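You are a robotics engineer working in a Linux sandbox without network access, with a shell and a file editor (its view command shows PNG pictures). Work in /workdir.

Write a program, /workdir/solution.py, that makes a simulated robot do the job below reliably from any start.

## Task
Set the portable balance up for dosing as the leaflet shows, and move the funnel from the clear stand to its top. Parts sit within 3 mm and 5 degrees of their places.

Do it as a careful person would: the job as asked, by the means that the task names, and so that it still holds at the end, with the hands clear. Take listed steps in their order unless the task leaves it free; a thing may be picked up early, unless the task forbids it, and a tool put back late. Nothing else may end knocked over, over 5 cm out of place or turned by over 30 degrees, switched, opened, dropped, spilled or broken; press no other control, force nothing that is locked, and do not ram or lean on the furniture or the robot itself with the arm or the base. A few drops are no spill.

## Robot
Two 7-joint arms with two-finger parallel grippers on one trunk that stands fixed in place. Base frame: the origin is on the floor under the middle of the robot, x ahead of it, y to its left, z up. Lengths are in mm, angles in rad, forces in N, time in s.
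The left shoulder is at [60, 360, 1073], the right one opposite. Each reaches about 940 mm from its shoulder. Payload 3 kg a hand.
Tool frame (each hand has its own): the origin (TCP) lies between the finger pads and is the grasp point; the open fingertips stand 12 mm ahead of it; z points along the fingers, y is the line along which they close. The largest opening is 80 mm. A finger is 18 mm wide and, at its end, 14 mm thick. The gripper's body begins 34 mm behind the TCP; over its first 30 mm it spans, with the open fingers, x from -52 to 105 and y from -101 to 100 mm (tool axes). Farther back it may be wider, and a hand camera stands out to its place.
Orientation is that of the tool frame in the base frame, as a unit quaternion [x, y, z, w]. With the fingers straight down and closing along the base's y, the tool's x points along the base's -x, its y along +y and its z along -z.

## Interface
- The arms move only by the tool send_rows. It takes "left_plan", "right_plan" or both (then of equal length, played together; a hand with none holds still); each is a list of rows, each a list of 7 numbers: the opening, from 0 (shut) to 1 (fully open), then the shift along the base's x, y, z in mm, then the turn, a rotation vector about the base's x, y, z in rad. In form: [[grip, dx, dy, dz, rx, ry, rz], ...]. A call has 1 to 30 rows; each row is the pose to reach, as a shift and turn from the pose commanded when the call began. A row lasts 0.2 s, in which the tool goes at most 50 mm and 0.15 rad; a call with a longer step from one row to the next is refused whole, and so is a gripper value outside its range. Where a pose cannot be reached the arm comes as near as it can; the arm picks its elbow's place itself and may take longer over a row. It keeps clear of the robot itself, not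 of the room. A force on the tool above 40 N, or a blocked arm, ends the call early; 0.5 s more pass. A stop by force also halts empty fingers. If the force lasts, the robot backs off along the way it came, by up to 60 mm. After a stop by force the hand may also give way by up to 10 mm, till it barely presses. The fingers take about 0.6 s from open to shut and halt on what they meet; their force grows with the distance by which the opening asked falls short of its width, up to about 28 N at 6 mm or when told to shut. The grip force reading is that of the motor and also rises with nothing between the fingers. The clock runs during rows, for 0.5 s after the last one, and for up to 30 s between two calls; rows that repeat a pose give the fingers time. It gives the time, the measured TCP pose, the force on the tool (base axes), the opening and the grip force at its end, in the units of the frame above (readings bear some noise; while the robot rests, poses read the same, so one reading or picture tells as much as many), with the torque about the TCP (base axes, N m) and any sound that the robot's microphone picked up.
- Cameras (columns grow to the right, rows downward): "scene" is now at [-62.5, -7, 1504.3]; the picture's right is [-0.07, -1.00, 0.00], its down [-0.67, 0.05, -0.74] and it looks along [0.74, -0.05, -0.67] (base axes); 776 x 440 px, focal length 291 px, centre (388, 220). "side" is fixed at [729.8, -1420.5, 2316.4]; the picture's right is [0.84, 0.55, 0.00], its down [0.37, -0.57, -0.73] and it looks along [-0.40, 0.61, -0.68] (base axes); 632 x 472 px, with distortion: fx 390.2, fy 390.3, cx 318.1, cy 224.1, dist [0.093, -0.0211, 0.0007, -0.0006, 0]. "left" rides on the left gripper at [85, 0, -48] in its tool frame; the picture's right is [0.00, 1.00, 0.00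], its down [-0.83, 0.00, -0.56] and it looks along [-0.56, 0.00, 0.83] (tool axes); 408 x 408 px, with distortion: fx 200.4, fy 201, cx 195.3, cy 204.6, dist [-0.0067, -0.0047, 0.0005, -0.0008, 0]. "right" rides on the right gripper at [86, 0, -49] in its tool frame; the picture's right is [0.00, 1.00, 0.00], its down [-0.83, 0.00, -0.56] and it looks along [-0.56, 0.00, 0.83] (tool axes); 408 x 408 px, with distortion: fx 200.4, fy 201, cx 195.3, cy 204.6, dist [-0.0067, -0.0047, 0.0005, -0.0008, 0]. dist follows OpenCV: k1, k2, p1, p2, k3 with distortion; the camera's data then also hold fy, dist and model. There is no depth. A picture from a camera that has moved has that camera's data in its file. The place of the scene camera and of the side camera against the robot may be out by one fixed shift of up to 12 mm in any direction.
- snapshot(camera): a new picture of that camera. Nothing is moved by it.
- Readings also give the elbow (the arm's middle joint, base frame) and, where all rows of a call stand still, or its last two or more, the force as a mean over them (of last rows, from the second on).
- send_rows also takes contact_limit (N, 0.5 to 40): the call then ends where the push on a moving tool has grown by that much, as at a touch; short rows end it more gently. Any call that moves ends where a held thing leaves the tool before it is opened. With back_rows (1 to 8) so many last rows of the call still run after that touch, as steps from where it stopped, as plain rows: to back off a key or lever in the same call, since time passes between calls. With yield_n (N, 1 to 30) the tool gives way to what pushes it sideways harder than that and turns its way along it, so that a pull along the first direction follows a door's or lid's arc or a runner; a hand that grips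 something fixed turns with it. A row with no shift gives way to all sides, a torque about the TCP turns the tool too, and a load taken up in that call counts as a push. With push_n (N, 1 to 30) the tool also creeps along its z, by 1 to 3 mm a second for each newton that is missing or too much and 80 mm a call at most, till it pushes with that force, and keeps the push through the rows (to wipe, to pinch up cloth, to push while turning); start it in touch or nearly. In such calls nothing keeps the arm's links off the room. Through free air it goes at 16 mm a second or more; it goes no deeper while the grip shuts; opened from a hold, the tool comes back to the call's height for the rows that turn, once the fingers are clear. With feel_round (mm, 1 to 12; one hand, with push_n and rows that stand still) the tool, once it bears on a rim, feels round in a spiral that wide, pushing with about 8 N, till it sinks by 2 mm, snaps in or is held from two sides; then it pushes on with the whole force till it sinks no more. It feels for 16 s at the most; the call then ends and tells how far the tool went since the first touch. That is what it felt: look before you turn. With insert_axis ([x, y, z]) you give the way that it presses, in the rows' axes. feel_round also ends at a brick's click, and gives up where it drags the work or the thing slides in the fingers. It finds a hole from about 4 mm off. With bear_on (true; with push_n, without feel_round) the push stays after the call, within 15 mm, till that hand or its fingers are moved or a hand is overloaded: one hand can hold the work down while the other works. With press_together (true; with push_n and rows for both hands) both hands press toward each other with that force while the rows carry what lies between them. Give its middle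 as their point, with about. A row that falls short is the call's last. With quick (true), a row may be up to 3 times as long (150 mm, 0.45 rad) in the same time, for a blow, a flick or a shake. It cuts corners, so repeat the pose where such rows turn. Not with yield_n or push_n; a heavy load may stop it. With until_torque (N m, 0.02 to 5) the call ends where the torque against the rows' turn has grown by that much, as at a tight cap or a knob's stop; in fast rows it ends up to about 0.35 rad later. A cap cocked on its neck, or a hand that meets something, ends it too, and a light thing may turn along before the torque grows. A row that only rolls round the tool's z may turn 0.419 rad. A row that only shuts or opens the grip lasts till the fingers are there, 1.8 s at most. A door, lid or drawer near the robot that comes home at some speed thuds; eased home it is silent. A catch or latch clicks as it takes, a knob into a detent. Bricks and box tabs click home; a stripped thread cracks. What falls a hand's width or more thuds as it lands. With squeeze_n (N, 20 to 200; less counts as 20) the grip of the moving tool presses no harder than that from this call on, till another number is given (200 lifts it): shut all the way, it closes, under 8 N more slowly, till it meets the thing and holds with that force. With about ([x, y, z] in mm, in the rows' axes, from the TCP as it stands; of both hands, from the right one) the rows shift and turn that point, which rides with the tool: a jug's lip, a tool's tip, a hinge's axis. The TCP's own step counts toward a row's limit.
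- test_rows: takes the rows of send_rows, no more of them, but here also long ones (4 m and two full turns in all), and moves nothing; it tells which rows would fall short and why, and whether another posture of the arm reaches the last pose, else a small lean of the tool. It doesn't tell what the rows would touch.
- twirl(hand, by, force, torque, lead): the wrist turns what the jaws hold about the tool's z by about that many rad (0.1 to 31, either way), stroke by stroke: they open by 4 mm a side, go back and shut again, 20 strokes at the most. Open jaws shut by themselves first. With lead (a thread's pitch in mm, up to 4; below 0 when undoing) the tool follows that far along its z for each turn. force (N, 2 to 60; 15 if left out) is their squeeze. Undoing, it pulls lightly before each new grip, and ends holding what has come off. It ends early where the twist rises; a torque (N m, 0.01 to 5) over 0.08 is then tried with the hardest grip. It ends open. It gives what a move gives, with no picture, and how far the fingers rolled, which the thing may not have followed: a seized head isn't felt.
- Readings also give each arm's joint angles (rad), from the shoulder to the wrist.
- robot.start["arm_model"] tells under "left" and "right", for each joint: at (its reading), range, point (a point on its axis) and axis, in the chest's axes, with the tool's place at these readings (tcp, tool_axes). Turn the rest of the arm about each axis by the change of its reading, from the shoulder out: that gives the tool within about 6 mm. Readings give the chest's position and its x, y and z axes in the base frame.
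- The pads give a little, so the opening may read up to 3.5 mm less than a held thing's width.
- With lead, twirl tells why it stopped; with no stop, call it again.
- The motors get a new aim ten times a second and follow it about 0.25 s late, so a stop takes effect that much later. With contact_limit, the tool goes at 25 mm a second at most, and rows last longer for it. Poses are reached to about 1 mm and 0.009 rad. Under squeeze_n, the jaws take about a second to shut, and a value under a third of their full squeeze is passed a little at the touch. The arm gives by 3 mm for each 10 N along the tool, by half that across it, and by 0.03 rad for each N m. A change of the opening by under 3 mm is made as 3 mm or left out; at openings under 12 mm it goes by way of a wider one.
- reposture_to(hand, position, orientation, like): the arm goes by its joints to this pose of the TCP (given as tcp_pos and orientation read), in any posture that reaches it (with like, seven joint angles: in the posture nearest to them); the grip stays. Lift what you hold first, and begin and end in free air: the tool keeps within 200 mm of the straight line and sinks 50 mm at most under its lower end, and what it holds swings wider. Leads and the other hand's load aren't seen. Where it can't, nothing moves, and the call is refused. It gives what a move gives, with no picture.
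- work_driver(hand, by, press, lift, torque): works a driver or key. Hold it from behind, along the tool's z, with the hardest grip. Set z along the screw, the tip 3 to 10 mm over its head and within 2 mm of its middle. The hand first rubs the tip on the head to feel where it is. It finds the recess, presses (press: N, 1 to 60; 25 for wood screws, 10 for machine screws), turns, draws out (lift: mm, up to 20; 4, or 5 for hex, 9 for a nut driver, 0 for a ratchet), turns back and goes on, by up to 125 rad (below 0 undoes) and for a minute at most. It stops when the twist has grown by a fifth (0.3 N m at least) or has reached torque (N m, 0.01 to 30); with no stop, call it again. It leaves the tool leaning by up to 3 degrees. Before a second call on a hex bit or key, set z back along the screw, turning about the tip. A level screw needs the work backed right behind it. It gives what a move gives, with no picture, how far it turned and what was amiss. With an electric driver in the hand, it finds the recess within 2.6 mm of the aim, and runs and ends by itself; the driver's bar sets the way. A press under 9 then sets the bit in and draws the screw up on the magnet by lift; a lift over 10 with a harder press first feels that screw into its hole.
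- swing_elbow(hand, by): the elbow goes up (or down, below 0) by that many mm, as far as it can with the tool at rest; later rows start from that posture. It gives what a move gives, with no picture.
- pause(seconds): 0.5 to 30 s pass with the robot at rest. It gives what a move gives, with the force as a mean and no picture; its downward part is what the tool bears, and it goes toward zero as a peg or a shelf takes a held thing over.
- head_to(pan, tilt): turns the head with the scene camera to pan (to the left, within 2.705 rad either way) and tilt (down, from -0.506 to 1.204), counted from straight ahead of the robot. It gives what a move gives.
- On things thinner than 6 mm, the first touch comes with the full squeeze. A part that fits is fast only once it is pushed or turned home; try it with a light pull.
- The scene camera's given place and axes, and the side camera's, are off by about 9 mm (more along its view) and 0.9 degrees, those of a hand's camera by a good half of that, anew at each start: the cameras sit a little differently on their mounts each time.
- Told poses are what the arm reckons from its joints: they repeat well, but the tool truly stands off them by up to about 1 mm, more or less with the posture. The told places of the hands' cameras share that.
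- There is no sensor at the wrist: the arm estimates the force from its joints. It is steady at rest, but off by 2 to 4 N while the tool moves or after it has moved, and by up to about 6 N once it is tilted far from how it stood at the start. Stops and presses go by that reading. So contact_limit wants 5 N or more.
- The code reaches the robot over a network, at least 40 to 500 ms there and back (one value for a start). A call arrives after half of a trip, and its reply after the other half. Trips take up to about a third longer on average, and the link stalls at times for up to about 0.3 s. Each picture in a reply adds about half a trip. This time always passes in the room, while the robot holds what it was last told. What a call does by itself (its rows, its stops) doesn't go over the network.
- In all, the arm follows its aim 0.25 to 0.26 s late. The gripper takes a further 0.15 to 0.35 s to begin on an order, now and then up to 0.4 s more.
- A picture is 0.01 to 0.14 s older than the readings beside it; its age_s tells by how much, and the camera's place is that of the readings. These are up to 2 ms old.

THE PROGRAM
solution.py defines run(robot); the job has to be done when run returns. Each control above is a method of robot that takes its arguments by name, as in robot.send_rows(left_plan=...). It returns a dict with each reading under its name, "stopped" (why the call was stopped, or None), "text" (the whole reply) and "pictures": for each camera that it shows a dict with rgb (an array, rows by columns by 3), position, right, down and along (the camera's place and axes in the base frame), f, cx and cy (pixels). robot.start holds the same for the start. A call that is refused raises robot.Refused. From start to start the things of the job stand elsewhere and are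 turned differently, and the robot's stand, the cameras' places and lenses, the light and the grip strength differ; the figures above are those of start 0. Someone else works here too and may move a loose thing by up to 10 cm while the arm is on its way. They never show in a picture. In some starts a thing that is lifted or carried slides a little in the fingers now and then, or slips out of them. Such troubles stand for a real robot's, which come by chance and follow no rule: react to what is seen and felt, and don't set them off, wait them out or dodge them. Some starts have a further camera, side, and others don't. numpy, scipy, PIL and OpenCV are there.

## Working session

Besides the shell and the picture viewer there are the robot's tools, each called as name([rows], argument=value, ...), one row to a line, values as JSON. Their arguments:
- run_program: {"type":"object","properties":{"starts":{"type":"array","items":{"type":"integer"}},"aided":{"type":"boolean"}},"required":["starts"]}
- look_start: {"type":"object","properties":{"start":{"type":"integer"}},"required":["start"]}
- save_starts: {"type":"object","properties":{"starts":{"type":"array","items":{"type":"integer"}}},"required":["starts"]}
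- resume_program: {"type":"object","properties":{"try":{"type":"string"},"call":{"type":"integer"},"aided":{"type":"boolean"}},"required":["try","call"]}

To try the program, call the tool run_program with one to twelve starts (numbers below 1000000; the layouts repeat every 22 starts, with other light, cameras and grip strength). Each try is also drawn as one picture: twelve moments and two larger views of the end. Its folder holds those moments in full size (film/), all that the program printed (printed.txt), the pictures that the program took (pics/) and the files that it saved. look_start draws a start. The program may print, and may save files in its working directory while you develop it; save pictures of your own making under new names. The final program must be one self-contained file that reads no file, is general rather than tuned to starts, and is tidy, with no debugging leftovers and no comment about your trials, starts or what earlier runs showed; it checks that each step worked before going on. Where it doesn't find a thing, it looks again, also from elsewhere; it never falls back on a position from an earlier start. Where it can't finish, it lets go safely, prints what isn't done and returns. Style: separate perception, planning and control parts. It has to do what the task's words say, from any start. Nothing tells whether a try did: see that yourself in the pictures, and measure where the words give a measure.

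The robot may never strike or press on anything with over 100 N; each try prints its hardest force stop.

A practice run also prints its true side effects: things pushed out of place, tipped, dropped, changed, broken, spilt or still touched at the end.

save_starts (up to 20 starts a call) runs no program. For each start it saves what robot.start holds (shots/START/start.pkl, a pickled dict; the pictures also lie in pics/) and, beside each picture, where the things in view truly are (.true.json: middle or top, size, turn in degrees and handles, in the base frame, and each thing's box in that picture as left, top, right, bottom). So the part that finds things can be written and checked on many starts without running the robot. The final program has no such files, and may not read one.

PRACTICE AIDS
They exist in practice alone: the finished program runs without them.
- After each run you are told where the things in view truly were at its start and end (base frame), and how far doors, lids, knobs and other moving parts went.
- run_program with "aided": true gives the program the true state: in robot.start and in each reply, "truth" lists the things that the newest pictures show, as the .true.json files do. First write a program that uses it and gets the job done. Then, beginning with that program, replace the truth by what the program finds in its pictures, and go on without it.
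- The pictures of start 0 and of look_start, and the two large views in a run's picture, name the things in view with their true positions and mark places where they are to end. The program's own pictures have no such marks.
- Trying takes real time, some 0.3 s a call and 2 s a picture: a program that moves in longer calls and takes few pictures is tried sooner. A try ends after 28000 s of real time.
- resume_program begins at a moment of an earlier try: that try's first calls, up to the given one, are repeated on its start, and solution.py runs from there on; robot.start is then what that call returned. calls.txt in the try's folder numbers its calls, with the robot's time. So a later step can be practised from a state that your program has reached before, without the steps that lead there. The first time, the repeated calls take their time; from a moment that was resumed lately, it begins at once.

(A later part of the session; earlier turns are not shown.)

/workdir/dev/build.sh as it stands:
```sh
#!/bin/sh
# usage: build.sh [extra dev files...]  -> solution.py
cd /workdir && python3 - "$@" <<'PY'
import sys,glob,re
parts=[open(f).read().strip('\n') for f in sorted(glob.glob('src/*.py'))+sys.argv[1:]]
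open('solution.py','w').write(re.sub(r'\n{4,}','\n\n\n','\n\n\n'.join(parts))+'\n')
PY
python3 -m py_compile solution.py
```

```bash
cd /workdir && dev/build.sh && diff solution.py dev/solution_064_untested.py && echo same; wc -l solution.py; sed -n 1,620p solution.py
```

```text
same
2073 solution.py
"""Sets a portable balance up for dosing, in the order of its leaflet.

The pan goes on the spindle, the vial into the pan, the four panes between the posts, the lid on
the posts, the black cup into the lid's collar and the funnel into the cup.

The things are found by fitting their edges to the pictures of the hand cameras. One hand carries
each part while the other watches it enter its seat, and the seat is checked before the next part
is fetched. A part that was moved, has slid or has fallen is sought and taken again.

The file has five parts: geometry, the shapes of the things, perception, planning and control,
followed by the job itself. Lengths are in mm, angles in degrees and forces in N. A pose is a 4 x 4
matrix in the robot's base frame.
"""
import copy
import functools
import heapq
import itertools
from dataclasses import dataclass, replace

import cv2
import numpy as np
from scipy.linalg import block_diag
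from scipy.ndimage import gaussian_filter1d, map_coordinates, maximum_filter
from scipy.spatial import ConvexHull
from scipy.spatial.transform import Rotation

# ======================================================================================
# Geometry
# ======================================================================================

X, Y, Z = np.eye(3)


def unit(v):
    v = np.asarray(v, float)
    return v / np.maximum(np.linalg.norm(v, axis=-1, keepdims=True), 1e-12)


def turn(axis, degrees):
    return Rotation.from_rotvec(np.radians(degrees) * unit(axis)).as_matrix()


def rotvec(rotation):
    return Rotation.from_matrix(rotation).as_rotvec()


def frame(position=(0, 0, 0), rotation=np.eye(3)):
    pose = np.eye(4)
    pose[:3, :3], pose[:3, 3] = rotation, position
    return pose


def upright(position, yaw=0.0):
    return frame(position, turn(Z, yaw))


def inverse(pose):
    return frame(-pose[:3, :3].T @ pose[:3, 3], pose[:3, :3].T)


def apply(pose, points):
    return np.asarray(points, float) @ pose[:3, :3].T + pose[:3, 3]


def shifted(pose, by):
    return frame(pose[:3, 3] + by, pose[:3, :3])


def raised(pose, by):
    return shifted(pose, by * Z)


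def nudged(pose, twist):
    """The pose shifted by twist[:3] and turned about its origin by twist[3:] (rad), in its own axes."""
    return pose @ frame(twist[:3], Rotation.from_rotvec(twist[3:]).as_matrix())


def twist_between(pose, other):
    step = inverse(pose) @ other
    return np.r_[step[:3, 3], rotvec(step[:3, :3])]


def sizes(twist):
    """How far a twist shifts and how far it turns."""
    return np.linalg.norm(twist[:3]), np.degrees(np.linalg.norm(twist[3:]))


def yaw_of(pose):
    return np.degrees(np.arctan2(pose[1, 0], pose[0, 0]))


def wrap(degrees, period=360.0):
    return (degrees + period / 2) % period - period / 2


def distance(pose, other):
    return np.linalg.norm(pose[:3, 3] - other[:3, 3])


class Solid:
    """A convex body, given by its corners."""

    def __init__(self, corners):
        self.corners = np.asarray(corners, float)
        self.hull = ConvexHull(self.corners)
        planes = np.unique(self.hull.equations.round(4), axis=0)
        self.normals, self.offsets = planes[:, :3], planes[:, 3]
        self.centre = (self.corners.min(0) + self.corners.max(0)) / 2
        self.radius = np.linalg.norm(self.corners - self.centre, axis=1).max()

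    def gap(self, points):
        """A lower bound of each point's distance from the body; below zero inside it."""
        return (points @ self.normals.T + self.offsets).max(axis=1)

    def cuts(self, starts, ends, grown=0.0):
        """Whether each line from start to end passes through the body, grown on all sides."""
        a = starts @ self.normals.T + self.offsets - grown
        b = ends @ self.normals.T + self.offsets - grown
        crossing = a / np.where(a == b, 1e-12, a - b)
        enter = np.where((a > 0) & (b <= 0), crossing, 0).max(axis=1)
        leave = np.where((a <= 0) & (b > 0), crossing, 1).min(axis=1)
        return (enter < leave) & ~((a > 0) & (b > 0)).any(axis=1)

    def skin(self):
        """Points all over the surface."""
        spacing, points = np.clip(self.radius / 14, 5, 14), []
        for a, b, c in self.corners[self.hull.simplices]:
            n = int(2 * max(map(np.linalg.norm, (a - b, b - c, c - a))) / spacing) + 1
            i, j = np.nonzero(np.add.outer(np.arange(n + 1), np.arange(n + 1)) <= n)
            points.append(a + np.outer(i / n, b - a) + np.outer(j / n, c - a))
        points = np.vstack([self.corners] + points)
        _, first = np.unique(np.floor(points / spacing), axis=0, return_index=True)
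        return points[first]


def box(xs, ys, zs):
    return Solid(list(itertools.product(xs, ys, zs)))


def drum(*profile):
    """A convex solid of revolution about z; the profile lists (radius, height)."""
    angles = np.linspace(0, 2 * np.pi, 16, endpoint=False)
    return Solid([(r * np.cos(a), r * np.sin(a), z) for r, z in profile for a in angles])


# ======================================================================================
# Shapes
# ======================================================================================

# What sets an edge off in a picture: any change, or the thing's being darker, lighter, greener,
# redder, or both darker and greener than what lies beside it.
ANY, DARK, LIGHT, GREEN, RED, DARK_GREEN = range(6)

EDGE = np.dtype([("point", float, 3), ("tangent", float, 3), ("outward", float, 3),
                 ("faces", float, (2, 3)), ("cue", int), ("width", float), ("outline", bool)])
EDGE_SPACING = 3.0


def edge_points(points, tangent, outward, faces, cue, width, outline):
    edges = np.zeros(len(points), EDGE)
    edges["point"], edges["tangent"], edges["outward"] = points, unit(tangent), unit(outward)
    edges["faces"][:, 0], edges["faces"][:, 1] = faces
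    edges["cue"], edges["width"], edges["outline"] = cue, width, outline
    return edges


def moved(edges, pose):
    edges = edges.copy()
    edges["point"] = apply(pose, edges["point"])
    for key in ("tangent", "outward", "faces"):
        edges[key] = edges[key] @ pose[:3, :3].T
    return edges


def along(a, b):
    a, b = np.asarray(a, float), np.asarray(b, float)
    n = max(1, round(np.linalg.norm(b - a) / EDGE_SPACING))
    return a + np.outer((np.arange(n) + 0.5) / n, b - a), b - a


def corner(a, b, face, other_face, cue):
    """A straight edge between two faces, which counts where it is part of the outline."""
    return edge_points(*along(a, b), np.add(face, other_face), (face, other_face), cue, 0, True)


def border(a, b, face, outward, cue):
    """The straight border of a patch on a face."""
    return edge_points(*along(a, b), outward, (face, face), cue, 0, False)


def stripe(a, b, face, width, cue):
    """A narrow straight line on a face, or in free air if the face is zero."""
    return edge_points(*along(a, b), Z, (face, face), cue, width, False)


def ring(radius, height, face, cue, width=0.0, outline=False, inward=False):
    """A circle about z on a level face (1 up, -1 down, 0 in glass)."""
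    angles = np.linspace(0, 2 * np.pi, round(2 * np.pi * radius / 2.0), endpoint=False)
    radial = np.c_[np.cos(angles), np.sin(angles), 0 * angles]
    outward = radial + face * Z if outline else -radial if inward else radial
    return edge_points(radius * radial + height * Z, np.cross(Z, radial), outward,
                       (face * Z, radial if outline else face * Z), cue, width, outline)


def hoop(radius, height, upper, cue, width=0.0):
    """The upper (1) or lower (-1) border of a band round a wall about z, or a line round that wall."""
    edges = ring(radius, height, 0, cue, width)
    edges["faces"] = edges["outward"][:, None]
    edges["outward"] = upper * Z
    return edges


def wall_outline(low, high, cue, eye):
    """The two lines along which the eye grazes a round wall between two (radius, height) points."""
    (r0, z0), (r1, z1) = low, high
    grazing = (r0 + (eye[2] - z0) * (r1 - r0) / (z1 - z0)) / max(np.hypot(eye[0], eye[1]), 1e-6)
    if abs(grazing) > 0.97:
        return []
    lines = []
    for sign in (1, -1):
        angle = np.arctan2(eye[1], eye[0]) + sign * np.arccos(grazing)
        radial = np.array([np.cos(angle), np.sin(angle), 0])
        lines.append(border(r0 * radial + z0 * Z, r1 * radial + z1 * Z, 0 * Z, radial, cue))
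    return lines


class Shape:
    """What a thing looks like and the room that it takes, in its own frame (z up from its foot).

    The marks are the few level edges by which it is sought from above. It looks the same after a
    turn by the period, which is zero for a round thing."""

    def __init__(self, name, solids, edges=(), walls=(), marks=(), opaque=True, period=360):
        self.name, self.solids, self.walls = name, solids, walls
        self.edges, self.marks = (np.concatenate([np.zeros(0, EDGE), *e]) for e in (edges, marks))
        self.opaque, self.period = opaque, period
        self.corners = np.vstack([solid.corners for solid in solids])
        self.height = self.corners[:, 2].max()
        self.centres = np.array([solid.centre for solid in solids])
        self.radii = np.array([solid.radius for solid in solids])

    def edges_seen_from(self, eye):
        edges = np.concatenate([self.edges] + [line for wall in self.walls
                                               for line in wall_outline(*wall, eye)])
        sight = unit(eye - edges["point"])
        facing = np.einsum("nfk,nk->nf", edges["faces"], sight)
        in_air = ~edges["faces"].any(axis=(1, 2))
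        on_outline = (facing.max(axis=1) > 0) & (facing.min(axis=1) < 0)
        edges = edges[np.where(edges["outline"], on_outline, in_air | (facing[:, 0] > 0.2))]
        if self.opaque and len(edges):
            sight = unit(eye - edges["point"])
            starts = edges["point"] + 1.0 * sight
            behind = edges["point"] + 1.5 * edges["outward"] - 2.0 * sight
            hidden = np.zeros(len(edges), bool)
            for solid in self.solids:
                hidden |= solid.cuts(starts, eye[None], -0.4)
                if not self.period:
                    hidden |= edges["outline"] & solid.cuts(behind, behind - 100 * sight)
            edges = edges[~hidden]
        return edges


SIDES = ((X, Y), (Y, -X), (-X, -Y), (-Y, X))
DECK, POST_TOP, POST_INNER, POST_OUTER, SLOT = 45.7, 146.0, 49.2, 63.2, 57.1
PLATE = 12.8
RACK_SLOTS = [frame((0, y, 8.0)) for y in (-60, -20, 20, 60)]


def balance_shape():
    """The origin lies under the spindle, and the display is on the side of -x."""
    body = [(x, k * y, z) for k in (-1, 1) for x, y, z in
            ((-136, 76, 0), (76, 76, 0), (-136, 74, 19), (76, 76, 25), (-76, 70, 43), (-68, 70, DECK),
             (70, 70, DECK))]
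    solids, edges = [Solid(body)], []
    faces = ((POST_OUTER, 1), (POST_INNER, -1))
    for u, v in SIDES:
        solids.append(Solid([a * u + b * v + z * Z for a, _ in faces for b, _ in faces
                             for z in (DECK, POST_TOP)]))
        for (a, out_a), (b, out_b) in itertools.product(faces, faces):
            foot = a * u + b * v
            edges.append(corner(foot + (DECK + 2) * Z, foot + (POST_TOP - 3) * Z, out_a * u, out_b * v, DARK))
        for p, q in ((u, v), (v, u)):
            foot = SLOT * p + POST_INNER * q
            edges.append(stripe(foot + (DECK + 4) * Z, foot + (POST_TOP - 8) * Z, -q, 4, DARK))
    tray = [border(47.2 * u - 40 * v + DECK * Z, 47.2 * u + 40 * v + DECK * Z, Z, u, DARK) for u, v in SIDES]
    high, low, left, right = np.array([-86.95, 0, 39.65]), np.array([-112.35, 0, 29.7]), 57.3 * Y, -13.3 * Y
    up = unit(high - low)
    sides = ((high + left, high + right, up), (low + left, low + right, -up),
             (high + left, low + left, Y), (high + right, low + right, -Y))
    display = [border(a, b, np.cross(up, Y), outward, DARK) for a, b, outward in sides]
    green = [border((a - 2 * outward) * (1, 1, 0) + 35 * Z, (b - 2 * outward) * (1, 1, 0) + 35 * Z, Z,
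                    outward, GREEN) for a, b, outward in sides]
    return Shape("balance", solids, edges + tray + display + [ring(12.8, 47, 1, ANY)], marks=green + tray)


def pan_shape():
    """Its glossy wall fades into the ground when seen steeply, so the foot counts only from the side."""
    foot = hoop(27.8, 0.6, -1, DARK)
    foot["faces"] = unit(foot["faces"] - 0.25 * Z)
    return Shape("pan", [drum((28, 0), (28, 13)), drum((16.5, 13), (16.5, 26))],
                 [foot, ring(27.65, 12.7, 1, DARK, outline=True), ring(15.9, 26, 1, DARK, outline=True),
                  hoop(14.2, 26, 1, LIGHT)],
                 [((27.8, 2), (27.8, 12), DARK), ((16.5, 15), (16.5, 25), DARK)],
                 [ring(28.5, 7, 1, DARK)], period=0)


def vial_shape():
    rim = ring(8.75, 57.3, 1, LIGHT, width=2.5)
    return Shape("vial", [drum((12.4, 0), (12.4, 39), (9.5, 57))],
                 [rim, ring(7.5, 57.3, 1, LIGHT, inward=True), hoop(12.4, 35.3, 1, ANY),
                  hoop(12.4, 19.7, -1, ANY), hoop(11.5, 0.5, -1, ANY)],
                 [((12.2, 3), (12.2, 17), ANY), ((12.5, 21), (12.5, 34), ANY),
                  ((12.3, 39), (9.3, 47), ANY), ((9.3, 48), (9.3, 56), ANY)],
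                 [rim, ring(7, 57.3, 1, LIGHT, inward=True)], opaque=False, period=0)


def pane_shape():
    """The pane spans x and z. Its green edges show from outside, and through the glass from either side."""
    edges = []
    for k, z in ((-1, 1.1), (1, 96.9)):
        edges += [stripe((-51, 0, z), (51, 0, z), face, 3.5, DARK_GREEN) for face in (k * Z, Y, -Y)]
        edges += [stripe((k * 52.8, 0, 5), (k * 52.8, 0, 93), face, 2.5, DARK_GREEN) for face in (k * X, Y, -Y)]
        edges += 4 * [border((j * 53, 0, z - 1), (j * 53, 0, z + 1), face, j * X, DARK_GREEN)
                      for j in (-1, 1) for face in (Y, -Y)]
    top = stripe((-51, 0, 96.9), (51, 0, 96.9), Z, 3.5, GREEN)
    return Shape("pane", [box((-53, 53), (-1.5, 1.5), (0, 98))], edges, marks=[top], opaque=False, period=180)


def rack_shape():
    """The panes stand across y."""
    edges, marks = [], []
    for (u, v), (out, half) in zip(SIDES, 2 * ((42, 82), (84, 40))):
        a, b = out * u - half * v, out * u + half * v
        edges += [corner(a + 6.3 * Z, b + 6.3 * Z, Z, u, DARK), corner(a, b, -Z, u, DARK)]
        marks.append(border(a + 3 * Z, b + 3 * Z, Z, u, DARK))
    ribs = [box((-41, 41), slot[1, 3] + k * np.array([2.2, 6.3]), (6.3, 28)) for slot in RACK_SLOTS for k in (-1, 1)]
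    return Shape("rack", [box((-42, 42), (-84, 84), (0, 6.3)), *ribs], edges, marks=marks, period=180)


def lid_shape():
    lines, edges = [], [ring(24.5, 28.9, 1, LIGHT), ring(17.4, 28.9, 1, DARK)]
    for u, v in SIDES:
        middle, rim = 59.15 * u + PLATE * Z, 67.9 * u + PLATE * Z
        lines.append(stripe(middle - 50 * v, middle + 50 * v, Z, 3.5, RED))
        edges.append(corner(rim - 66 * v, rim + 66 * v, Z, u, ANY))
        edges += 3 * [corner(67.9 * (u + v) + Z, 67.9 * (u + v) + 12 * Z, u, v, ANY)]
    return Shape("lid", [box((-68, 68), (-68, 68), (0, PLATE)), drum((24.5, PLATE), (24.5, 29))],
                 lines + edges, 2 * [((24.5, 15), (24.5, 28), ANY)], lines, period=90)


def cup_shape():
    return Shape("cup", [drum((17, 0), (17, 20)), drum((24, 20), (24, 42))],
                 [ring(23.75, 42, 1, DARK, outline=True), ring(23.75, 20, -1, DARK, outline=True),
                  ring(16.5, 0.8, -1, DARK, outline=True)],
                 [((23.75, 21), (23.75, 41), DARK), ((16.85, 4), (16.85, 19), DARK)],
                 [ring(25, 32, 1, DARK)], period=0)


def funnel_shape():
    rim = ring(27.1, 91.8, 1, LIGHT, width=2.0)
    return Shape("funnel", [drum((5, 0), (5, 42)), drum((5, 42), (28, 86), (28, 92))],
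                 [rim, hoop(27.3, 89.3, -1, LIGHT), *2 * [hoop(5, 0.2, -1, ANY)]],
                 [((5, 2), (5, 36), ANY), ((6.6, 45), (24.9, 80), DARK)], [rim], opaque=False, period=0)


@functools.cache
def hand_shape(opening, whole=True):
    """The gripper in the tool frame: whole, or only those parts that its own camera can see."""
    body = [(j * x, k * 102, z) for x, z in ((14, -34), (24, -45), (31, -75), (31, -126))
            for j in (-1, 1) for k in (-1, 1)]
    solids = [Solid(body)]
    if whole:
        solids += [box((-52, -28), (-16, 16), (-92, -52)), box((70, 105), (-16, 16), (-70, -34)),
                   box((28, 70), (-6, 6), (-62, -48)), drum((52, -126), (52, -280))]
    for k in (-1, 1):
        for sections in (((9, 0, 14, 12), (9, 0, 15, -6)), ((9, 5, 16, -6), (11, 9, 27, -34))):
            solids.append(Solid([(j * x, k * (opening / 2 + y), z) for x, *ys, z in sections
                                 for j in (-1, 1) for y in ys]))
    return Shape("hand", solids)


BALANCE, PAN, VIAL, PANE = balance_shape(), pan_shape(), vial_shape(), pane_shape()
LID, CUP, FUNNEL, RACK = lid_shape(), cup_shape(), funnel_shape(), rack_shape()
STANDS_ALONE = (PAN, VIAL, LID, CUP)
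PANE_MIDDLE, PANE_UPSIDE_DOWN = frame(PANE.height / 2 * Z), frame(PANE.height * Z, turn(X, 180))
PANE_OUTLINE = ((-53, 0, 1), (53, 0, 1), (53, 0, 97), (-53, 0, 97))
STAND = Shape("stand", [box((-72, 72), (-38, 38), (0, 84))], opaque=False)
FOREARM = Shape("forearm", [drum((45, -60), (75, -25), (70, 400))])

BENCH = Shape("bench", [box((0, 950), (-1200, 1200), (-200, 0))],
              [border((0, -400, 0), (0, 450, 0), Z, -X, ANY)], opaque=False)
BACK_OF_BENCH = Shape("back of the bench", [box((1020, 1400), (-1200, 1200), (0, 400))], opaque=False)

# The height of each thing's foot over the bench while it waits for its turn.
WAITING_HEIGHT = {BALANCE: 0, RACK: 0, LID: 0, PAN: 0, CUP: 64, FUNNEL: 24, VIAL: 0}


@dataclass(eq=False)
class Seat:
    """A part's place on its holder. It enters from straight above, over the given depth, when it is
    lined up within the play (mm and degrees)."""
    name: str
    part: Shape
    holder: Shape
    pose: np.ndarray
    depth: float
    play: tuple


SEATS = [Seat("the pan on the spindle", PAN, BALANCE, upright((0, 0, 49)), 6, (0.6, 1.5)),
         Seat("the vial in the pan", VIAL, PAN, upright((0, 0, 14)), 12, (0.9, 1.5)),
         *[Seat(f"the {name} pane in its slots", PANE, BALANCE,
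                upright((0, 0, DECK), yaw) @ upright((SLOT, 0, 0), 90), POST_TOP - DECK, (0.8, 0.7))
           for name, yaw in (("back", 0), ("right", -90), ("front", 180), ("left", 90))],
         Seat("the lid on the posts", LID, BALANCE, upright((0, 0, 140)), 6, (0.8, 0.8)),
         Seat("the cup in the lid's collar", CUP, LID, upright((0, 0, 10)), 19, (0.8, 1.5)),
         Seat("the funnel in the cup", FUNNEL, CUP, upright((0, 0, -26)), 68, (1.5, 2.0))]


# ======================================================================================
# Perception
# ======================================================================================

@dataclass(eq=False)
class Thing:
    shape: Shape
    pose: np.ndarray

    @property
    def position(self):
        return self.pose[:3, 3]

    def hides(self, points, eye, grown):
        local = inverse(self.pose)
        points, eye = apply(local, points), apply(local, eye[None])
        hidden = np.zeros(len(points), bool)
        for solid in self.shape.solids:
            hidden |= solid.cuts(points, eye, grown)
        return hidden


def clearance(movers, obstacles, enough):
    """The least gap between the movers and the obstacles, as far as it is under what is enough."""
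    least = enough
    for mover, obstacle in itertools.product(movers, obstacles):
        relative = inverse(obstacle.pose) @ mover.pose
        centres = apply(relative, mover.shape.centres)
        for solid in obstacle.shape.solids:
            for i in np.flatnonzero(solid.gap(centres) - mover.shape.radii < least):
                least = min(least, solid.gap(apply(relative, mover.shape.solids[i].skin)).min())
    return least


WELL_SEEN, ROUGHLY_KNOWN = ((2, 0.5, 3), (0.2, 0.6, 0.15)), ((6, 0.5, 6), (0.3, 5, 0.3))


class Load:
    """A held thing and its pose in the tool frame: as it was meant, as it was taken, and now. The
    looseness tells by what shifts and turns it may be off."""

    def __init__(self, thing, meant, in_hand, looseness=WELL_SEEN):
        self.thing, self.meant, self.looseness = thing, meant, looseness
        self.taken = self.in_hand = self.between_pads(in_hand)

    def between_pads(self, in_hand):
        """The pads centre the thing, and let it slide and swivel only in their own plane."""
        slip = twist_between(np.eye(4), in_hand @ inverse(self.meant))
        return nudged(np.eye(4), slip * (1, 0, 1, 0, 1, 0)) @ self.meant


def joined(store, contents):
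    """One thing that stands for a store with what it holds."""
    members = [(thing.shape, inverse(store.pose) @ thing.pose) for thing in (store, *contents)]
    return Thing(Shape(store.shape.name, store.shape.solids, [moved(shape.edges, pose) for shape, pose in members],
                       marks=[moved(shape.marks, pose) for shape, pose in members]), store.pose)


class View:
    """A picture, the camera that took it and what stood in its way."""

    def __init__(self, camera, picture, mount, blockers=()):
        self.camera, self.blockers = camera, list(blockers)
        axes = np.array([picture[k] for k in ("right", "down", "along")], float).T
        self.told = frame(picture["position"], Rotation.from_matrix(axes).as_matrix())
        self.pose = self.told @ mount
        self.focal = np.array([picture["f"], picture.get("fy", picture["f"])], float)
        self.middle = np.array([picture["cx"], picture["cy"]], float)
        self.lens = np.array(picture.get("dist", np.zeros(5)), float)
        rgb = np.asarray(picture["rgb"], np.float32)[..., :3]
        self.size = np.array(rgb.shape[1::-1])
        self.rgb = rgb / self.white_point(rgb)

    @staticmethod
    def white_point(rgb):
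        """The colour of the bright, plain surfaces that fill most of a picture."""
        pixels = rgb[::3, ::3].reshape(-1, 3)
        brightness = pixels.sum(axis=1)
        low, high = np.percentile(brightness, (50, 90))
        return np.median(pixels[(brightness >= low) & (brightness <= high)], axis=0).clip(20)

    @property
    def eye(self):
        return self.pose[:3, 3]

    def project(self, points):
        """Pixels of points in the base frame, and their depths."""
        local = (points - self.eye) @ self.pose[:3, :3]
        depth = local[..., 2]
        x, y = np.moveaxis((local[..., :2] / np.maximum(depth, 1.0)[..., None]).clip(-2, 2), -1, 0)
        k1, k2, p1, p2, k3 = self.lens
        r2 = x * x + y * y
        radial = 1 + r2 * (k1 + r2 * (k2 + r2 * k3))
        flat = np.stack([x * radial + 2 * p1 * x * y + p2 * (r2 + 2 * x * x),
                         y * radial + 2 * p2 * x * y + p1 * (r2 + 2 * y * y)], axis=-1)
        return flat * self.focal + self.middle, depth

    def shows(self, pixels, depth, margin=3):
        return (depth > 20) & (pixels > margin).all(-1) & (pixels < self.size - 1 - margin).all(-1)

    def clear(self, points, others=()):
        """Whether each point is in the picture, with nothing opaque before it and no finger just behind it."""
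        seen = self.shows(*self.project(points))
        behind = points + 40 * unit(points - self.eye)
        for things, ends, grown in ((self.blockers, behind, 2.5), (others, points, -0.5)):
            for thing in things:
                if thing.shape.opaque and seen.any():
                    seen[seen] = ~thing.hides(ends[seen], self.eye, grown)
        return seen

    def edges_of(self, thing, others=()):
        """The thing's edges that this view should show, in the base frame."""
        edges = moved(thing.shape.edges_seen_from(apply(inverse(thing.pose), self.eye)), thing.pose)
        return edges[self.clear(edges["point"], [o for o in others if o is not thing])]

    def across(self, edges):
        """For each edge point: its pixel, the outward normal in the picture, how far the pixel moves
        along that normal for a step of the point, and the pixels for each mm along the edge."""
        pixels, _ = self.project(edges["point"])
        slope = (self.project(edges["point"][:, None] + 0.01 * np.eye(3))[0] - pixels[:, None]) / 0.01
        tangent = np.einsum("nk,nkc->nc", edges["tangent"], slope)
        normal = unit(tangent[:, ::-1] * (1, -1))
        gradient = np.einsum("nkc,nc->nk", slope, normal)
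        sign = np.where((gradient * edges["outward"]).sum(axis=1) < 0, -1, 1)[:, None]
        return pixels, normal * sign, gradient * sign, np.linalg.norm(tangent, axis=1)

    def sample(self, pixels):
        pixels = pixels.astype(np.float32)
        return cv2.remap(self.rgb, pixels[..., 0], pixels[..., 1], cv2.INTER_LINEAR,
                         borderMode=cv2.BORDER_REPLICATE)


# For each cue, the mix of red, green and blue that is high on the thing's side of an edge.
CUE_MIX = np.array([[0, 0, 0], [-1 / 3] * 3, [1 / 3] * 3, [-1.2, 1.2, 0], [1, -1, 0], [-1.2, 0.85, 0]])
PROFILE_STEP = 0.5
FAINTEST_EDGE = 0.007
FINEST_DETAIL = 0.8


def edge_responses(view, edges, pixels, normals, scale, reach):
    """How well the picture matches each edge point at offsets along its normal, up to reach pixels."""
    grain = max(FINEST_DETAIL * np.median(scale), 1)
    half_width = np.maximum(edges["width"] * scale / grain / 2, 1.0) / PROFILE_STEP
    n = int((reach / grain + 1.5) / PROFILE_STEP)
    pad = int(half_width.max()) + 6
    offsets = np.arange(-n - pad, n + pad + 1) * PROFILE_STEP * grain
    line = pixels[:, None] + offsets[:, None] * normals[:, None]
    sideways = (normals[:, ::-1] * (grain, -grain))[:, None]
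    profile = sum(view.sample(line + k * sideways) for k in (-1, 0, 1)) / 3
    linked = ((np.linalg.norm(np.diff(edges["point"], axis=0), axis=1) < 1.5 * EDGE_SPACING)
              & ((normals[1:] * normals[:-1]).sum(axis=1) > 0.9))
    for _ in range(3):
        evened = np.diff(profile, axis=0) * linked[:, None, None] / 3
        profile[:-1] += evened
        profile[1:] -= evened
    slope = gaussian_filter1d(profile, 0.7 / PROFILE_STEP, axis=1, order=1) / PROFILE_STEP
    fall = -np.einsum("nsc,nc->ns", slope, CUE_MIX[edges["cue"]])
    fall = np.where((edges["cue"] == ANY)[:, None], np.sqrt((slope ** 2).mean(axis=2)), fall)
    index = np.arange(pad, pad + 2 * n + 1)[None]
    half = np.round(half_width).astype(int)[:, None]
    ridge = (np.take_along_axis(fall, index + half, 1) - np.take_along_axis(fall, index - half, 1)) / 2
    return offsets[index[0]], np.where((edges["width"] > 0)[:, None], ridge, fall[:, index[0]])


def match_edges(view, edges, tolerance):
    """Seeks each edge point in the picture, within some tolerance (pixels) of its expected place.

    Gives the offsets found (nan for none), their weights, and the gradients of View.across."""
    pixels, normals, gradient, stretch = view.across(edges)
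    offsets, response = edge_responses(view, edges, pixels, normals,
                                       np.linalg.norm(gradient, axis=1), 2 * tolerance)
    before, at, after = response[:, :-2], response[:, 1:-1], response[:, 2:]
    peak = (at > before) & (at >= after) & (at > FAINTEST_EDGE)
    merit = np.where(peak, at * np.exp(-0.5 * (offsets[1:-1] / tolerance) ** 2), 0)
    best = (np.arange(len(edges)), merit.argmax(axis=1))
    before, at, after = before[best], at[best], after[best]
    fine = 0.5 * (before - after) / np.minimum(before - 2 * at + after, -1e-9)
    found = np.where(peak[best], offsets[1:-1][best[1]] + (offsets[1] - offsets[0]) * fine, np.nan)
    firmness = at.clip(1e-6) ** 2 / (at.clip(1e-6) ** 2 + (2.5 * FAINTEST_EDGE) ** 2)
    return found, firmness * np.minimum(stretch, 1.0), gradient


def slack(shift, turn_by, pivot=np.eye(4)):
    """How far a pose may be off: shifts along and turns about the axes of a pivot in the thing's own
    frame. The result is the covariance of the thing's twist."""
    axes = pivot[:3, :3]
    lever = np.block([[axes, np.cross(pivot[:3, 3], axes.T).T], [0 * axes, axes]])
    spread = lever * np.r_[np.broadcast_to(shift, 3), np.radians(np.broadcast_to(turn_by, 3))]
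    return spread @ spread.T


ON_BENCH, ASKEW, TWISTED = slack((8, 8, 0.05), (0.01, 0.01, 8)), slack(10, 12), slack(0, (0, 0, 3))
IN_RACK, TUMBLED = slack((0.3, 0.5, 0.05), (0.5, 0.01, 0.5)), slack(0.5, 0.5, PANE_MIDDLE)
VIEW_SLACK, LONE_VIEW_SLACK = slack(0.6, 0.1), slack(1.2, 0.2)
MOUNT_SLACK = slack((5, 5, 8), 0.6)
BENCH_SLACK = 15.0
EDGE_BIAS, SHAPE_ERROR = 0.4, 1.2
COARSE_TO_FINE = (6, 4, 2.5, 1.5, 1, 0.5)
```

run_program(starts=[6600,6604,6606,6607,6608,6609,6610,6611,6612,6613,6615,6619], aided=false)

```text
start 6600: the program ran to its end; ended at 590 s after 353 calls; force stops 0; side effects: none; picture: runs/065_start6600/film.png
truly, at the start (base frame, mm): black vial pan middle [618.0, -160.0, 738.0], turned -79.0 degrees; dosing vial middle [679.0, -326.0, 753.0], turned -109.0 degrees; glass pane middle [722.0, 281.0, 782.0], turned -3.0 degrees; glass pane middle [720.0, 241.0, 782.0], turned -3.0 degrees; glass pane middle [718.0, 201.0, 782.0], turned -3.0 degrees; glass pane middle [716.0, 161.0, 782.0], turned -3.0 degrees; shield lid middle [864.0, 125.0, 740.0], turned -85.0 degrees; black funnel cup middle [843.0, -267.0, 810.0], turned -74.0 degrees; powder funnel middle [862.0, -334.0, 795.0], turned -74.0 degrees; pane rack middle [719.0, 221.0, 739.0], turned -93.0 degrees; clear stand middle [853.0, -301.0, 767.0], turned -74.0 degrees; portable balance middle [780.0, -50.0, 798.0], turned -90.0 degrees
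truly, at the end (base frame, mm): black vial pan middle [767.0, -47.0, 787.0], turned -62.0 degrees; dosing vial middle [767.0, -47.0, 816.0], turned -102.0 degrees; glass pane middle [753.0, 8.0, 820.0], turned 14.0 degrees; glass pane middle [712.0, -61.0, 820.0], turned -76.0 degrees; glass pane middle [781.0, -103.0, 820.0], turned 14.0 degrees; glass pane middle [822.0, -34.0, 820.0], turned -76.0 degrees; shield lid middle [767.0, -48.0, 880.0], turned -76.0 degrees; black funnel cup middle [767.0, -48.0, 896.0], turned -56.0 degrees; powder funnel middle [767.0, -48.0, 894.0], turned -76.0 degrees; pane rack middle [719.0, 221.0, 739.0], turned -93.0 degrees; clear stand middle [852.0, -299.0, 767.0], turned -74.0 degrees
The balance is set up.

start 6604: the program ran to its end; ended at 610 s after 373 calls; force stops 0; side effects: none; picture: runs/065_start6604/film.png
truly, at the start (base frame, mm): black vial pan middle [746.0, -252.0, 738.0], turned -114.0 degrees; dosing vial middle [664.0, -289.0, 753.0], turned -85.0 degrees; glass pane middle [668.0, 269.0, 782.0], turned -1.0 degrees; glass pane middle [667.0, 229.0, 782.0], turned -1.0 degrees; glass pane middle [666.0, 189.0, 782.0], turned -1.0 degrees; glass pane middle [666.0, 149.0, 782.0], turned -1.0 degrees; shield lid middle [839.0, 243.0, 740.0], turned -109.0 degrees; black funnel cup middle [849.0, -259.0, 810.0], turned -95.0 degrees; powder funnel middle [843.0, -329.0, 795.0], turned -95.0 degrees; pane rack middle [667.0, 209.0, 739.0], turned -91.0 degrees; portable balance middle [780.0, -50.0, 798.0], turned -90.0 degrees; clear stand middle [846.0, -295.0, 767.0], turned -95.0 degrees
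truly, at the end (base frame, mm): black vial pan middle [778.0, -23.0, 787.0], turned -97.0 degrees; dosing vial middle [777.0, -23.0, 816.0], turned -75.0 degrees; glass pane middle [762.0, 31.0, 820.0], turned 17.0 degrees; glass pane middle [723.0, -41.0, 820.0], turned -73.0 degrees; glass pane middle [794.0, -79.0, 820.0], turned 17.0 degrees; glass pane middle [833.0, -7.0, 820.0], turned -73.0 degrees; shield lid middle [778.0, -23.0, 880.0], turned -73.0 degrees; black funnel cup middle [778.0, -22.0, 896.0], turned -131.0 degrees; powder funnel middle [778.0, -22.0, 894.0], turned -92.0 degrees; pane rack middle [667.0, 208.0, 739.0], turned -91.0 degrees; clear stand middle [845.0, -292.0, 767.0], turned -95.0 degrees
The balance is set up.

start 6606: the program ran to its end; ended at 725 s after 375 calls; force stops 0; side effects: none; picture: runs/065_start6606/film.png
truly, at the start (base frame, mm): black vial pan middle [667.0, -183.0, 738.0], turned -92.0 degrees; dosing vial middle [811.0, -372.0, 753.0], turned -79.0 degrees; glass pane middle [668.0, 310.0, 782.0], turned 22.0 degrees; glass pane middle [683.0, 273.0, 782.0], turned 22.0 degrees; glass pane middle [698.0, 236.0, 782.0], turned 22.0 degrees; glass pane middle [713.0, 199.0, 782.0], turned 22.0 degrees; shield lid middle [899.0, 240.0, 740.0], turned -81.0 degrees; black funnel cup middle [901.0, -204.0, 810.0], turned -128.0 degrees; powder funnel middle [858.0, -260.0, 795.0], turned -128.0 degrees; portable balance middle [780.0, -50.0, 798.0], turned -90.0 degrees; pane rack middle [690.0, 254.0, 739.0], turned -68.0 degrees; clear stand middle [879.0, -233.0, 767.0], turned -128.0 degrees
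truly, at the end (base frame, mm): black vial pan middle [771.0, -35.0, 787.0], turned -130.0 degrees; dosing vial middle [770.0, -35.0, 816.0], turned -96.0 degrees; glass pane middle [757.0, 19.0, 820.0], turned 14.0 degrees; glass pane middle [716.0, -50.0, 820.0], turned -76.0 degrees; glass pane middle [785.0, -91.0, 820.0], turned 14.0 degrees; glass pane middle [827.0, -22.0, 820.0], turned -76.0 degrees; shield lid middle [771.0, -36.0, 880.0], turned -76.0 degrees; black funnel cup middle [771.0, -35.0, 896.0], turned -151.0 degrees; powder funnel middle [771.0, -35.0, 894.0], turned -127.0 degrees; pane rack middle [690.0, 254.0, 739.0], turned -68.0 degrees
The balance is set up.

start 6607: the program ran to its end; ended at 577 s after 349 calls; force stops 0; side effects: none; picture: runs/065_start6607/film.png
truly, at the start (base frame, mm): black vial pan middle [626.0, -115.0, 738.0], turned -91.0 degrees; dosing vial middle [713.0, -205.0, 753.0], turned -98.0 degrees; glass pane middle [630.0, 196.0, 782.0], turned 1.0 degrees; glass pane middle [630.0, 156.0, 782.0], turned 1.0 degrees; glass pane middle [631.0, 116.0, 782.0], turned 1.0 degrees; glass pane middle [631.0, 76.0, 782.0], turned 1.0 degrees; shield lid middle [817.0, 132.0, 740.0], turned -89.0 degrees; black funnel cup middle [894.0, -195.0, 810.0], turned -77.0 degrees; powder funnel middle [909.0, -263.0, 795.0], turned -77.0 degrees; pane rack middle [631.0, 136.0, 739.0], turned -89.0 degrees; portable balance middle [780.0, -50.0, 798.0], turned -90.0 degrees; clear stand middle [901.0, -230.0, 767.0], turned -77.0 degrees
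truly, at the end (base frame, mm): black vial pan middle [770.0, -42.0, 787.0], turned 104.0 degrees; dosing vial middle [770.0, -42.0, 816.0], turned -84.0 degrees; glass pane middle [756.0, 13.0, 820.0], turned 14.0 degrees; glass pane middle [715.0, -55.0, 820.0], turned -76.0 degrees; glass pane middle [783.0, -97.0, 820.0], turned 14.0 degrees; glass pane middle [825.0, -27.0, 820.0], turned -76.0 degrees; shield lid middle [770.0, -41.0, 880.0], turned -76.0 degrees; black funnel cup middle [770.0, -41.0, 896.0], turned -63.0 degrees; powder funnel middle [770.0, -41.0, 894.0], turned -86.0 degrees; pane rack middle [631.0, 136.0, 739.0], turned -89.0 degrees
The balance is set up.

start 6608: the program ran to its end; ended at 942 s after 508 calls; force stops 0; side effects: none; picture: runs/065_start6608/film.png
truly, at the start (base frame, mm): black vial pan middle [848.0, -216.0, 738.0], turned -114.0 degrees; dosing vial middle [622.0, -266.0, 753.0], turned -67.0 degrees; glass pane middle [642.0, 247.0, 782.0], turned 32.0 degrees; glass pane middle [663.0, 213.0, 782.0], turned 32.0 degrees; glass pane middle [684.0, 179.0, 782.0], turned 32.0 degrees; glass pane middle [706.0, 145.0, 782.0], turned 32.0 degrees; shield lid middle [926.0, 174.0, 740.0], turned -100.0 degrees; black funnel cup middle [811.0, -316.0, 810.0], turned -99.0 degrees; powder funnel middle [801.0, -385.0, 795.0], turned -99.0 degrees; pane rack middle [674.0, 196.0, 739.0], turned -58.0 degrees; clear stand middle [806.0, -351.0, 767.0], turned -99.0 degrees; portable balance middle [780.0, -50.0, 798.0], turned -90.0 degrees
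truly, at the end (base frame, mm): black vial pan middle [772.0, -36.0, 787.0], turned 41.0 degrees; dosing vial middle [772.0, -37.0, 816.0], turned -53.0 degrees; glass pane middle [717.0, -50.0, 820.0], turned -76.0 degrees; glass pane middle [759.0, 19.0, 820.0], turned -166.0 degrees; glass pane middle [786.0, -92.0, 820.0], turned 14.0 degrees; glass pane middle [828.0, -22.0, 820.0], turned -76.0 degrees; shield lid middle [772.0, -37.0, 880.0], turned -76.0 degrees; black funnel cup middle [772.0, -37.0, 896.0], turned -130.0 degrees; powder funnel middle [772.0, -37.0, 894.0], turned -100.0 degrees; pane rack middle [674.0, 199.0, 739.0], turned -58.0 degrees; clear stand middle [806.0, -351.0, 767.0], turned -98.0 degrees
Trying again, as the pan is not where it was.
Trying again, as the pane slipped out of the fingers.
Trying again, as the pane was not between the fingers.
The balance is set up.

start 6609: the program ran to its end; ended at 616 s after 380 calls; force stops 0; side effects: none; picture: runs/065_start6609/film.png
truly, at the start (base frame, mm): black vial pan middle [632.0, -221.0, 738.0], turned -64.0 degrees; dosing vial middle [825.0, -381.0, 753.0], turned -70.0 degrees; glass pane middle [676.0, 224.0, 782.0], turned -6.0 degrees; glass pane middle [672.0, 184.0, 782.0], turned -6.0 degrees; glass pane middle [668.0, 144.0, 782.0], turned -6.0 degrees; glass pane middle [664.0, 104.0, 782.0], turned -6.0 degrees; shield lid middle [897.0, 212.0, 740.0], turned -86.0 degrees; black funnel cup middle [809.0, -237.0, 810.0], turned -89.0 degrees; powder funnel middle [810.0, -307.0, 795.0], turned -89.0 degrees; pane rack middle [670.0, 164.0, 739.0], turned -96.0 degrees; clear stand middle [809.0, -273.0, 767.0], turned -89.0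 degrees; portable balance middle [780.0, -50.0, 798.0], turned -90.0 degrees
truly, at the end (base frame, mm): black vial pan middle [771.0, -35.0, 787.0], turned -51.0 degrees; dosing vial middle [772.0, -35.0, 816.0], turned -138.0 degrees; glass pane middle [758.0, 20.0, 820.0], turned 14.0 degrees; glass pane middle [716.0, -50.0, 820.0], turned -76.0 degrees; glass pane middle [785.0, -91.0, 820.0], turned 14.0 degrees; glass pane middle [827.0, -21.0, 820.0], turned -76.0 degrees; shield lid middle [771.0, -36.0, 880.0], turned -76.0 degrees; black funnel cup middle [771.0, -35.0, 896.0], turned -52.0 degrees; powder funnel middle [771.0, -35.0, 894.0], turned -89.0 degrees; pane rack middle [670.0, 163.0, 739.0], turned -96.0 degrees; clear stand middle [809.0, -272.0, 767.0], turned -89.0 degrees
The balance is set up.

start 6610: the program ran to its end; ended at 657 s after 384 calls; force stops 0; side effects: none; picture: runs/065_start6610/film.png
truly, at the start (base frame, mm): black vial pan middle [636.0, -226.0, 738.0], turned -53.0 degrees; dosing vial middle [742.0, -205.0, 753.0], turned -100.0 degrees; glass pane middle [666.0, 251.0, 782.0], turned 9.0 degrees; glass pane middle [672.0, 211.0, 782.0], turned 9.0 degrees; glass pane middle [678.0, 172.0, 782.0], turned 9.0 degrees; glass pane middle [685.0, 132.0, 782.0], turned 9.0 degrees; shield lid middle [885.0, 179.0, 740.0], turned -84.0 degrees; black funnel cup middle [868.0, -253.0, 810.0], turned -97.0 degrees; powder funnel middle [860.0, -323.0, 795.0], turned -97.0 degrees; clear stand middle [864.0, -289.0, 767.0], turned -97.0 degrees; yellow dish middle [650.0, 930.0, 736.0], turned -90.0 degrees; portable balance middle [780.0, -50.0, 798.0], turned -90.0 degrees
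truly, at the end (base frame, mm): black vial pan middle [780.0, -25.0, 787.0], turned -33.0 degrees; dosing vial middle [780.0, -24.0, 816.0], turned -106.0 degrees; glass pane middle [762.0, 30.0, 820.0], turned 17.0 degrees; glass pane middle [725.0, -41.0, 820.0], turned -73.0 degrees; glass pane middle [796.0, -79.0, 820.0], turned 17.0 degrees; glass pane middle [834.0, -8.0, 820.0], turned -73.0 degrees; shield lid middle [780.0, -23.0, 880.0], turned -73.0 degrees; black funnel cup middle [780.0, -23.0, 896.0], turned -133.0 degrees; powder funnel middle [780.0, -23.0, 894.0], turned -94.0 degrees; pane rack middle [675.0, 194.0, 739.0], turned -80.0 degrees
Trying again, as the pan is not where it was.
The balance is set up.

start 6611: the program ran to its end; ended at 683 s after 375 calls; force stops 0; side effects: none; picture: runs/065_start6611/film.png
truly, at the start (base frame, mm): black vial pan middle [713.0, -202.0, 738.0], turned -65.0 degrees; dosing vial middle [713.0, -341.0, 753.0], turned -100.0 degrees; glass pane middle [699.0, 241.0, 782.0], turned 2.0 degrees; glass pane middle [700.0, 201.0, 782.0], turned 2.0 degrees; glass pane middle [702.0, 161.0, 782.0], turned 2.0 degrees; glass pane middle [704.0, 121.0, 782.0], turned 2.0 degrees; shield lid middle [930.0, 207.0, 740.0], turned -85.0 degrees; black funnel cup middle [904.0, -285.0, 810.0], turned -126.0 degrees; powder funnel middle [863.0, -342.0, 795.0], turned -126.0 degrees; portable balance middle [780.0, -50.0, 798.0], turned -90.0 degrees; pane rack middle [701.0, 181.0, 739.0], turned -88.0 degrees; clear stand middle [883.0, -314.0, 767.0], turned -126.0 degrees
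truly, at the end (base frame, mm): black vial pan middle [779.0, -24.0, 787.0], turned -64.0 degrees; dosing vial middle [779.0, -25.0, 816.0], turned -84.0 degrees; glass pane middle [763.0, 30.0, 820.0], turned 16.0 degrees; glass pane middle [724.0, -41.0, 820.0], turned -74.0 degrees; glass pane middle [795.0, -79.0, 820.0], turned 16.0 degrees; glass pane middle [833.0, -8.0, 820.0], turned -74.0 degrees; shield lid middle [778.0, -25.0, 880.0], turned -74.0 degrees; black funnel cup middle [778.0, -25.0, 896.0], turned -148.0 degrees; powder funnel middle [778.0, -25.0, 894.0], turned -125.0 degrees; pane rack middle [701.0, 182.0, 739.0], turned -88.0 degrees
The balance is set up.

start 6612: the program ran to its end; ended at 614 s after 370 calls; force stops 0; side effects: none; picture: runs/065_start6612/film.png
truly, at the start (base frame, mm): black vial pan middle [710.0, -261.0, 738.0], turned -117.0 degrees; dosing vial middle [730.0, -357.0, 753.0], turned -127.0 degrees; glass pane middle [668.0, 215.0, 782.0], turned 34.0 degrees; glass pane middle [690.0, 181.0, 782.0], turned 34.0 degrees; glass pane middle [713.0, 148.0, 782.0], turned 34.0 degrees; glass pane middle [735.0, 115.0, 782.0], turned 34.0 degrees; shield lid middle [885.0, 212.0, 740.0], turned -73.0 degrees; black funnel cup middle [841.0, -247.0, 810.0], turned -99.0 degrees; powder funnel middle [830.0, -316.0, 795.0], turned -99.0 degrees; pane rack middle [701.0, 165.0, 739.0], turned -56.0 degrees; clear stand middle [835.0, -282.0, 767.0], turned -99.0 degrees; portable balance middle [780.0, -50.0, 798.0], turned -90.0 degrees
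truly, at the end (base frame, mm): black vial pan middle [779.0, -25.0, 787.0], turned -93.0 degrees; dosing vial middle [779.0, -25.0, 816.0], turned -111.0 degrees; glass pane middle [794.0, -79.0, 820.0], turned 16.0 degrees; glass pane middle [834.0, -9.0, 820.0], turned -74.0 degrees; glass pane middle [762.0, 30.0, 820.0], turned 16.0 degrees; glass pane middle [723.0, -41.0, 820.0], turned -74.0 degrees; shield lid middle [779.0, -24.0, 880.0], turned -74.0 degrees; black funnel cup middle [779.0, -24.0, 896.0], turned -127.0 degrees; powder funnel middle [779.0, -24.0, 894.0], turned -99.0 degrees; pane rack middle [702.0, 163.0, 739.0], turned -56.0 degrees; clear stand middle [835.0, -282.0, 767.0], turned -99.0 degrees
The balance is set up.

start 6613: the program ran to its end; ended at 576 s after 378 calls; force stops 0; side effects: none; picture: runs/065_start6613/film.png
truly, at the start (base frame, mm): black vial pan middle [614.0, -212.0, 738.0], turned -86.0 degrees; dosing vial middle [752.0, -325.0, 753.0], turned -95.0 degrees; glass pane middle [679.0, 280.0, 782.0], turned 4.0 degrees; glass pane middle [682.0, 240.0, 782.0], turned 4.0 degrees; glass pane middle [685.0, 200.0, 782.0], turned 4.0 degrees; glass pane middle [688.0, 161.0, 782.0], turned 4.0 degrees; shield lid middle [869.0, 219.0, 740.0], turned -73.0 degrees; black funnel cup middle [875.0, -281.0, 810.0], turned -108.0 degrees; powder funnel middle [853.0, -348.0, 795.0], turned -108.0 degrees; pane rack middle [684.0, 220.0, 739.0], turned -86.0 degrees; portable balance middle [780.0, -50.0, 798.0], turned -90.0 degrees; clear stand middle [864.0, -316.0, 767.0], turned -108.0 degrees
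truly, at the end (base frame, mm): black vial pan middle [779.0, -25.0, 787.0], turned -64.0 degrees; dosing vial middle [779.0, -26.0, 816.0], turned -98.0 degrees; glass pane middle [763.0, 29.0, 820.0], turned 16.0 degrees; glass pane middle [724.0, -41.0, 820.0], turned -74.0 degrees; glass pane middle [795.0, -80.0, 820.0], turned 16.0 degrees; glass pane middle [833.0, -10.0, 820.0], turned -74.0 degrees; shield lid middle [779.0, -25.0, 880.0], turned -74.0 degrees; black funnel cup middle [779.0, -26.0, 896.0], turned -130.0 degrees; powder funnel middle [779.0, -26.0, 894.0], turned -108.0 degrees; pane rack middle [684.0, 219.0, 739.0], turned -86.0 degrees
Trying again, as the pan is not where it was.
The balance is set up.

start 6615: the program ran to its end; ended at 676 s after 350 calls; force stops 1, the hardest at 40 N; side effects: none; picture: runs/065_start6615/film.png
truly, at the start (base frame, mm): black vial pan middle [633.0, -206.0, 738.0], turned -72.0 degrees; dosing vial middle [687.0, -352.0, 753.0], turned -88.0 degrees; glass pane middle [625.0, 226.0, 782.0], turned 34.0 degrees; glass pane middle [647.0, 193.0, 782.0], turned 34.0 degrees; glass pane middle [669.0, 160.0, 782.0], turned 34.0 degrees; glass pane middle [691.0, 126.0, 782.0], turned 34.0 degrees; shield lid middle [903.0, 233.0, 740.0], turned -95.0 degrees; black funnel cup middle [873.0, -220.0, 810.0], turned -130.0 degrees; powder funnel middle [828.0, -274.0, 795.0], turned -130.0 degrees; pane rack middle [658.0, 176.0, 739.0], turned -56.0 degrees; clear stand middle [850.0, -248.0, 767.0], turned -130.0 degrees; portable balance middle [780.0, -50.0, 798.0], turned -90.0 degrees
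truly, at the end (base frame, mm): black vial pan middle [780.0, -25.0, 787.0], turned -55.0 degrees; dosing vial middle [780.0, -25.0, 816.0], turned -71.0 degrees; glass pane middle [763.0, 30.0, 820.0], turned 17.0 degrees; glass pane middle [725.0, -40.0, 820.0], turned -73.0 degrees; glass pane middle [834.0, -7.0, 820.0], turned -73.0 degrees; glass pane middle [797.0, -78.0, 820.0], turned -163.0 degrees; shield lid middle [780.0, -23.0, 880.0], turned -73.0 degrees; black funnel cup middle [781.0, -24.0, 896.0], turned -135.0 degrees; powder funnel middle [781.0, -24.0, 894.0], turned -129.0 degrees; pane rack middle [657.0, 178.0, 739.0], turned -56.0 degrees; clear stand middle [850.0, -248.0, 767.0], turned -130.0 degrees
The balance is set up.

start 6619: the program ran to its end; ended at 597 s after 385 calls; force stops 0; side effects: none; picture: runs/065_start6619/film.png
truly, at the start (base frame, mm): black vial pan middle [710.0, -194.0, 738.0], turned -67.0 degrees; dosing vial middle [617.0, -331.0, 753.0], turned -103.0 degrees; glass pane middle [694.0, 207.0, 782.0], turned 13.0 degrees; glass pane middle [704.0, 168.0, 782.0], turned 13.0 degrees; glass pane middle [713.0, 129.0, 782.0], turned 13.0 degrees; glass pane middle [722.0, 90.0, 782.0], turned 13.0 degrees; shield lid middle [888.0, 242.0, 740.0], turned -105.0 degrees; black funnel cup middle [856.0, -309.0, 810.0], turned -83.0 degrees; powder funnel middle [865.0, -379.0, 795.0], turned -83.0 degrees; portable balance middle [780.0, -50.0, 798.0], turned -90.0 degrees; clear stand middle [861.0, -345.0, 767.0], turned -83.0 degrees; pane rack middle [708.0, 148.0, 739.0], turned -77.0 degrees
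truly, at the end (base frame, mm): black vial pan middle [779.0, -24.0, 787.0], turned -56.0 degrees; dosing vial middle [780.0, -24.0, 816.0], turned -88.0 degrees; glass pane middle [795.0, -79.0, 820.0], turned 17.0 degrees; glass pane middle [834.0, -8.0, 820.0], turned -74.0 degrees; glass pane middle [762.0, 30.0, 820.0], turned -163.0 degrees; glass pane middle [724.0, -40.0, 820.0], turned 107.0 degrees; shield lid middle [779.0, -24.0, 880.0], turned -73.0 degrees; black funnel cup middle [779.0, -24.0, 896.0], turned -51.0 degrees; powder funnel middle [779.0, -24.0, 894.0], turned -81.0 degrees; pane rack middle [708.0, 149.0, 739.0], turned -77.0 degrees; clear stand middle [860.0, -346.0, 767.0], turned -83.0 degrees
Trying again, as the pan is not where it was.
The balance is set up.
```

```bash
cd /workdir && ls runs/065_start6615; grep -n -i "stop" runs/065_start6615/calls.txt | head; echo; head -5 runs/065_start6615/calls.txt; echo; grep -n -i "stop" runs/065_start6608/calls.txt | head; cat runs/065_start6615/printed.txt; ls dev
```

```text
calls.txt
film
film.png
pics
printed.txt
solution.py

1 0.2 s test_rows
2 1.9 s send_rows
3 2.3 s snapshot
4 2.9 s test_rows
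5 5.2 s send_rows

The balance is set up.
absent.py
bench.py
build.sh
chk.sh
counter
crop.py
ev.py
evraw.py
il.sh
inject.json
lax.py
lg.sh
lib0.py
m1.pkl
m1.py
m2.pkl
m2.py
m3.py
marg.py
mc_moved.py
metro.py
mont.py
off.py
ov.py
pl.sh
pr.sh
rank.py
res.sh
resume.json
rl.sh
solution_058.py
solution_064_untested.py
src_bak_027
src_bak_034
src_bak_037
src_bak_048
src_bak_058
src_bak_064
sub.py
sum.sh
t1.py
t2.py
t_cal.py
t_corr.py
t_edge.py
t_edge2.py
t_f1.py
t_f2.py
t_f3.py
t_f4.py
t_fallen0.py
t_held.py
t_lid.py
t_pane.py
t_pick.py
t_pinch.py
t_plan.py
t_rack.py
t_rib.py
t_search.py
t_seated.py
t_vial.py
trace.py
vis.py
x_drop.py
x_far.py
x_inject.py
x_resume.py
x_slide.py
x_slip.py
x_survey.py
```

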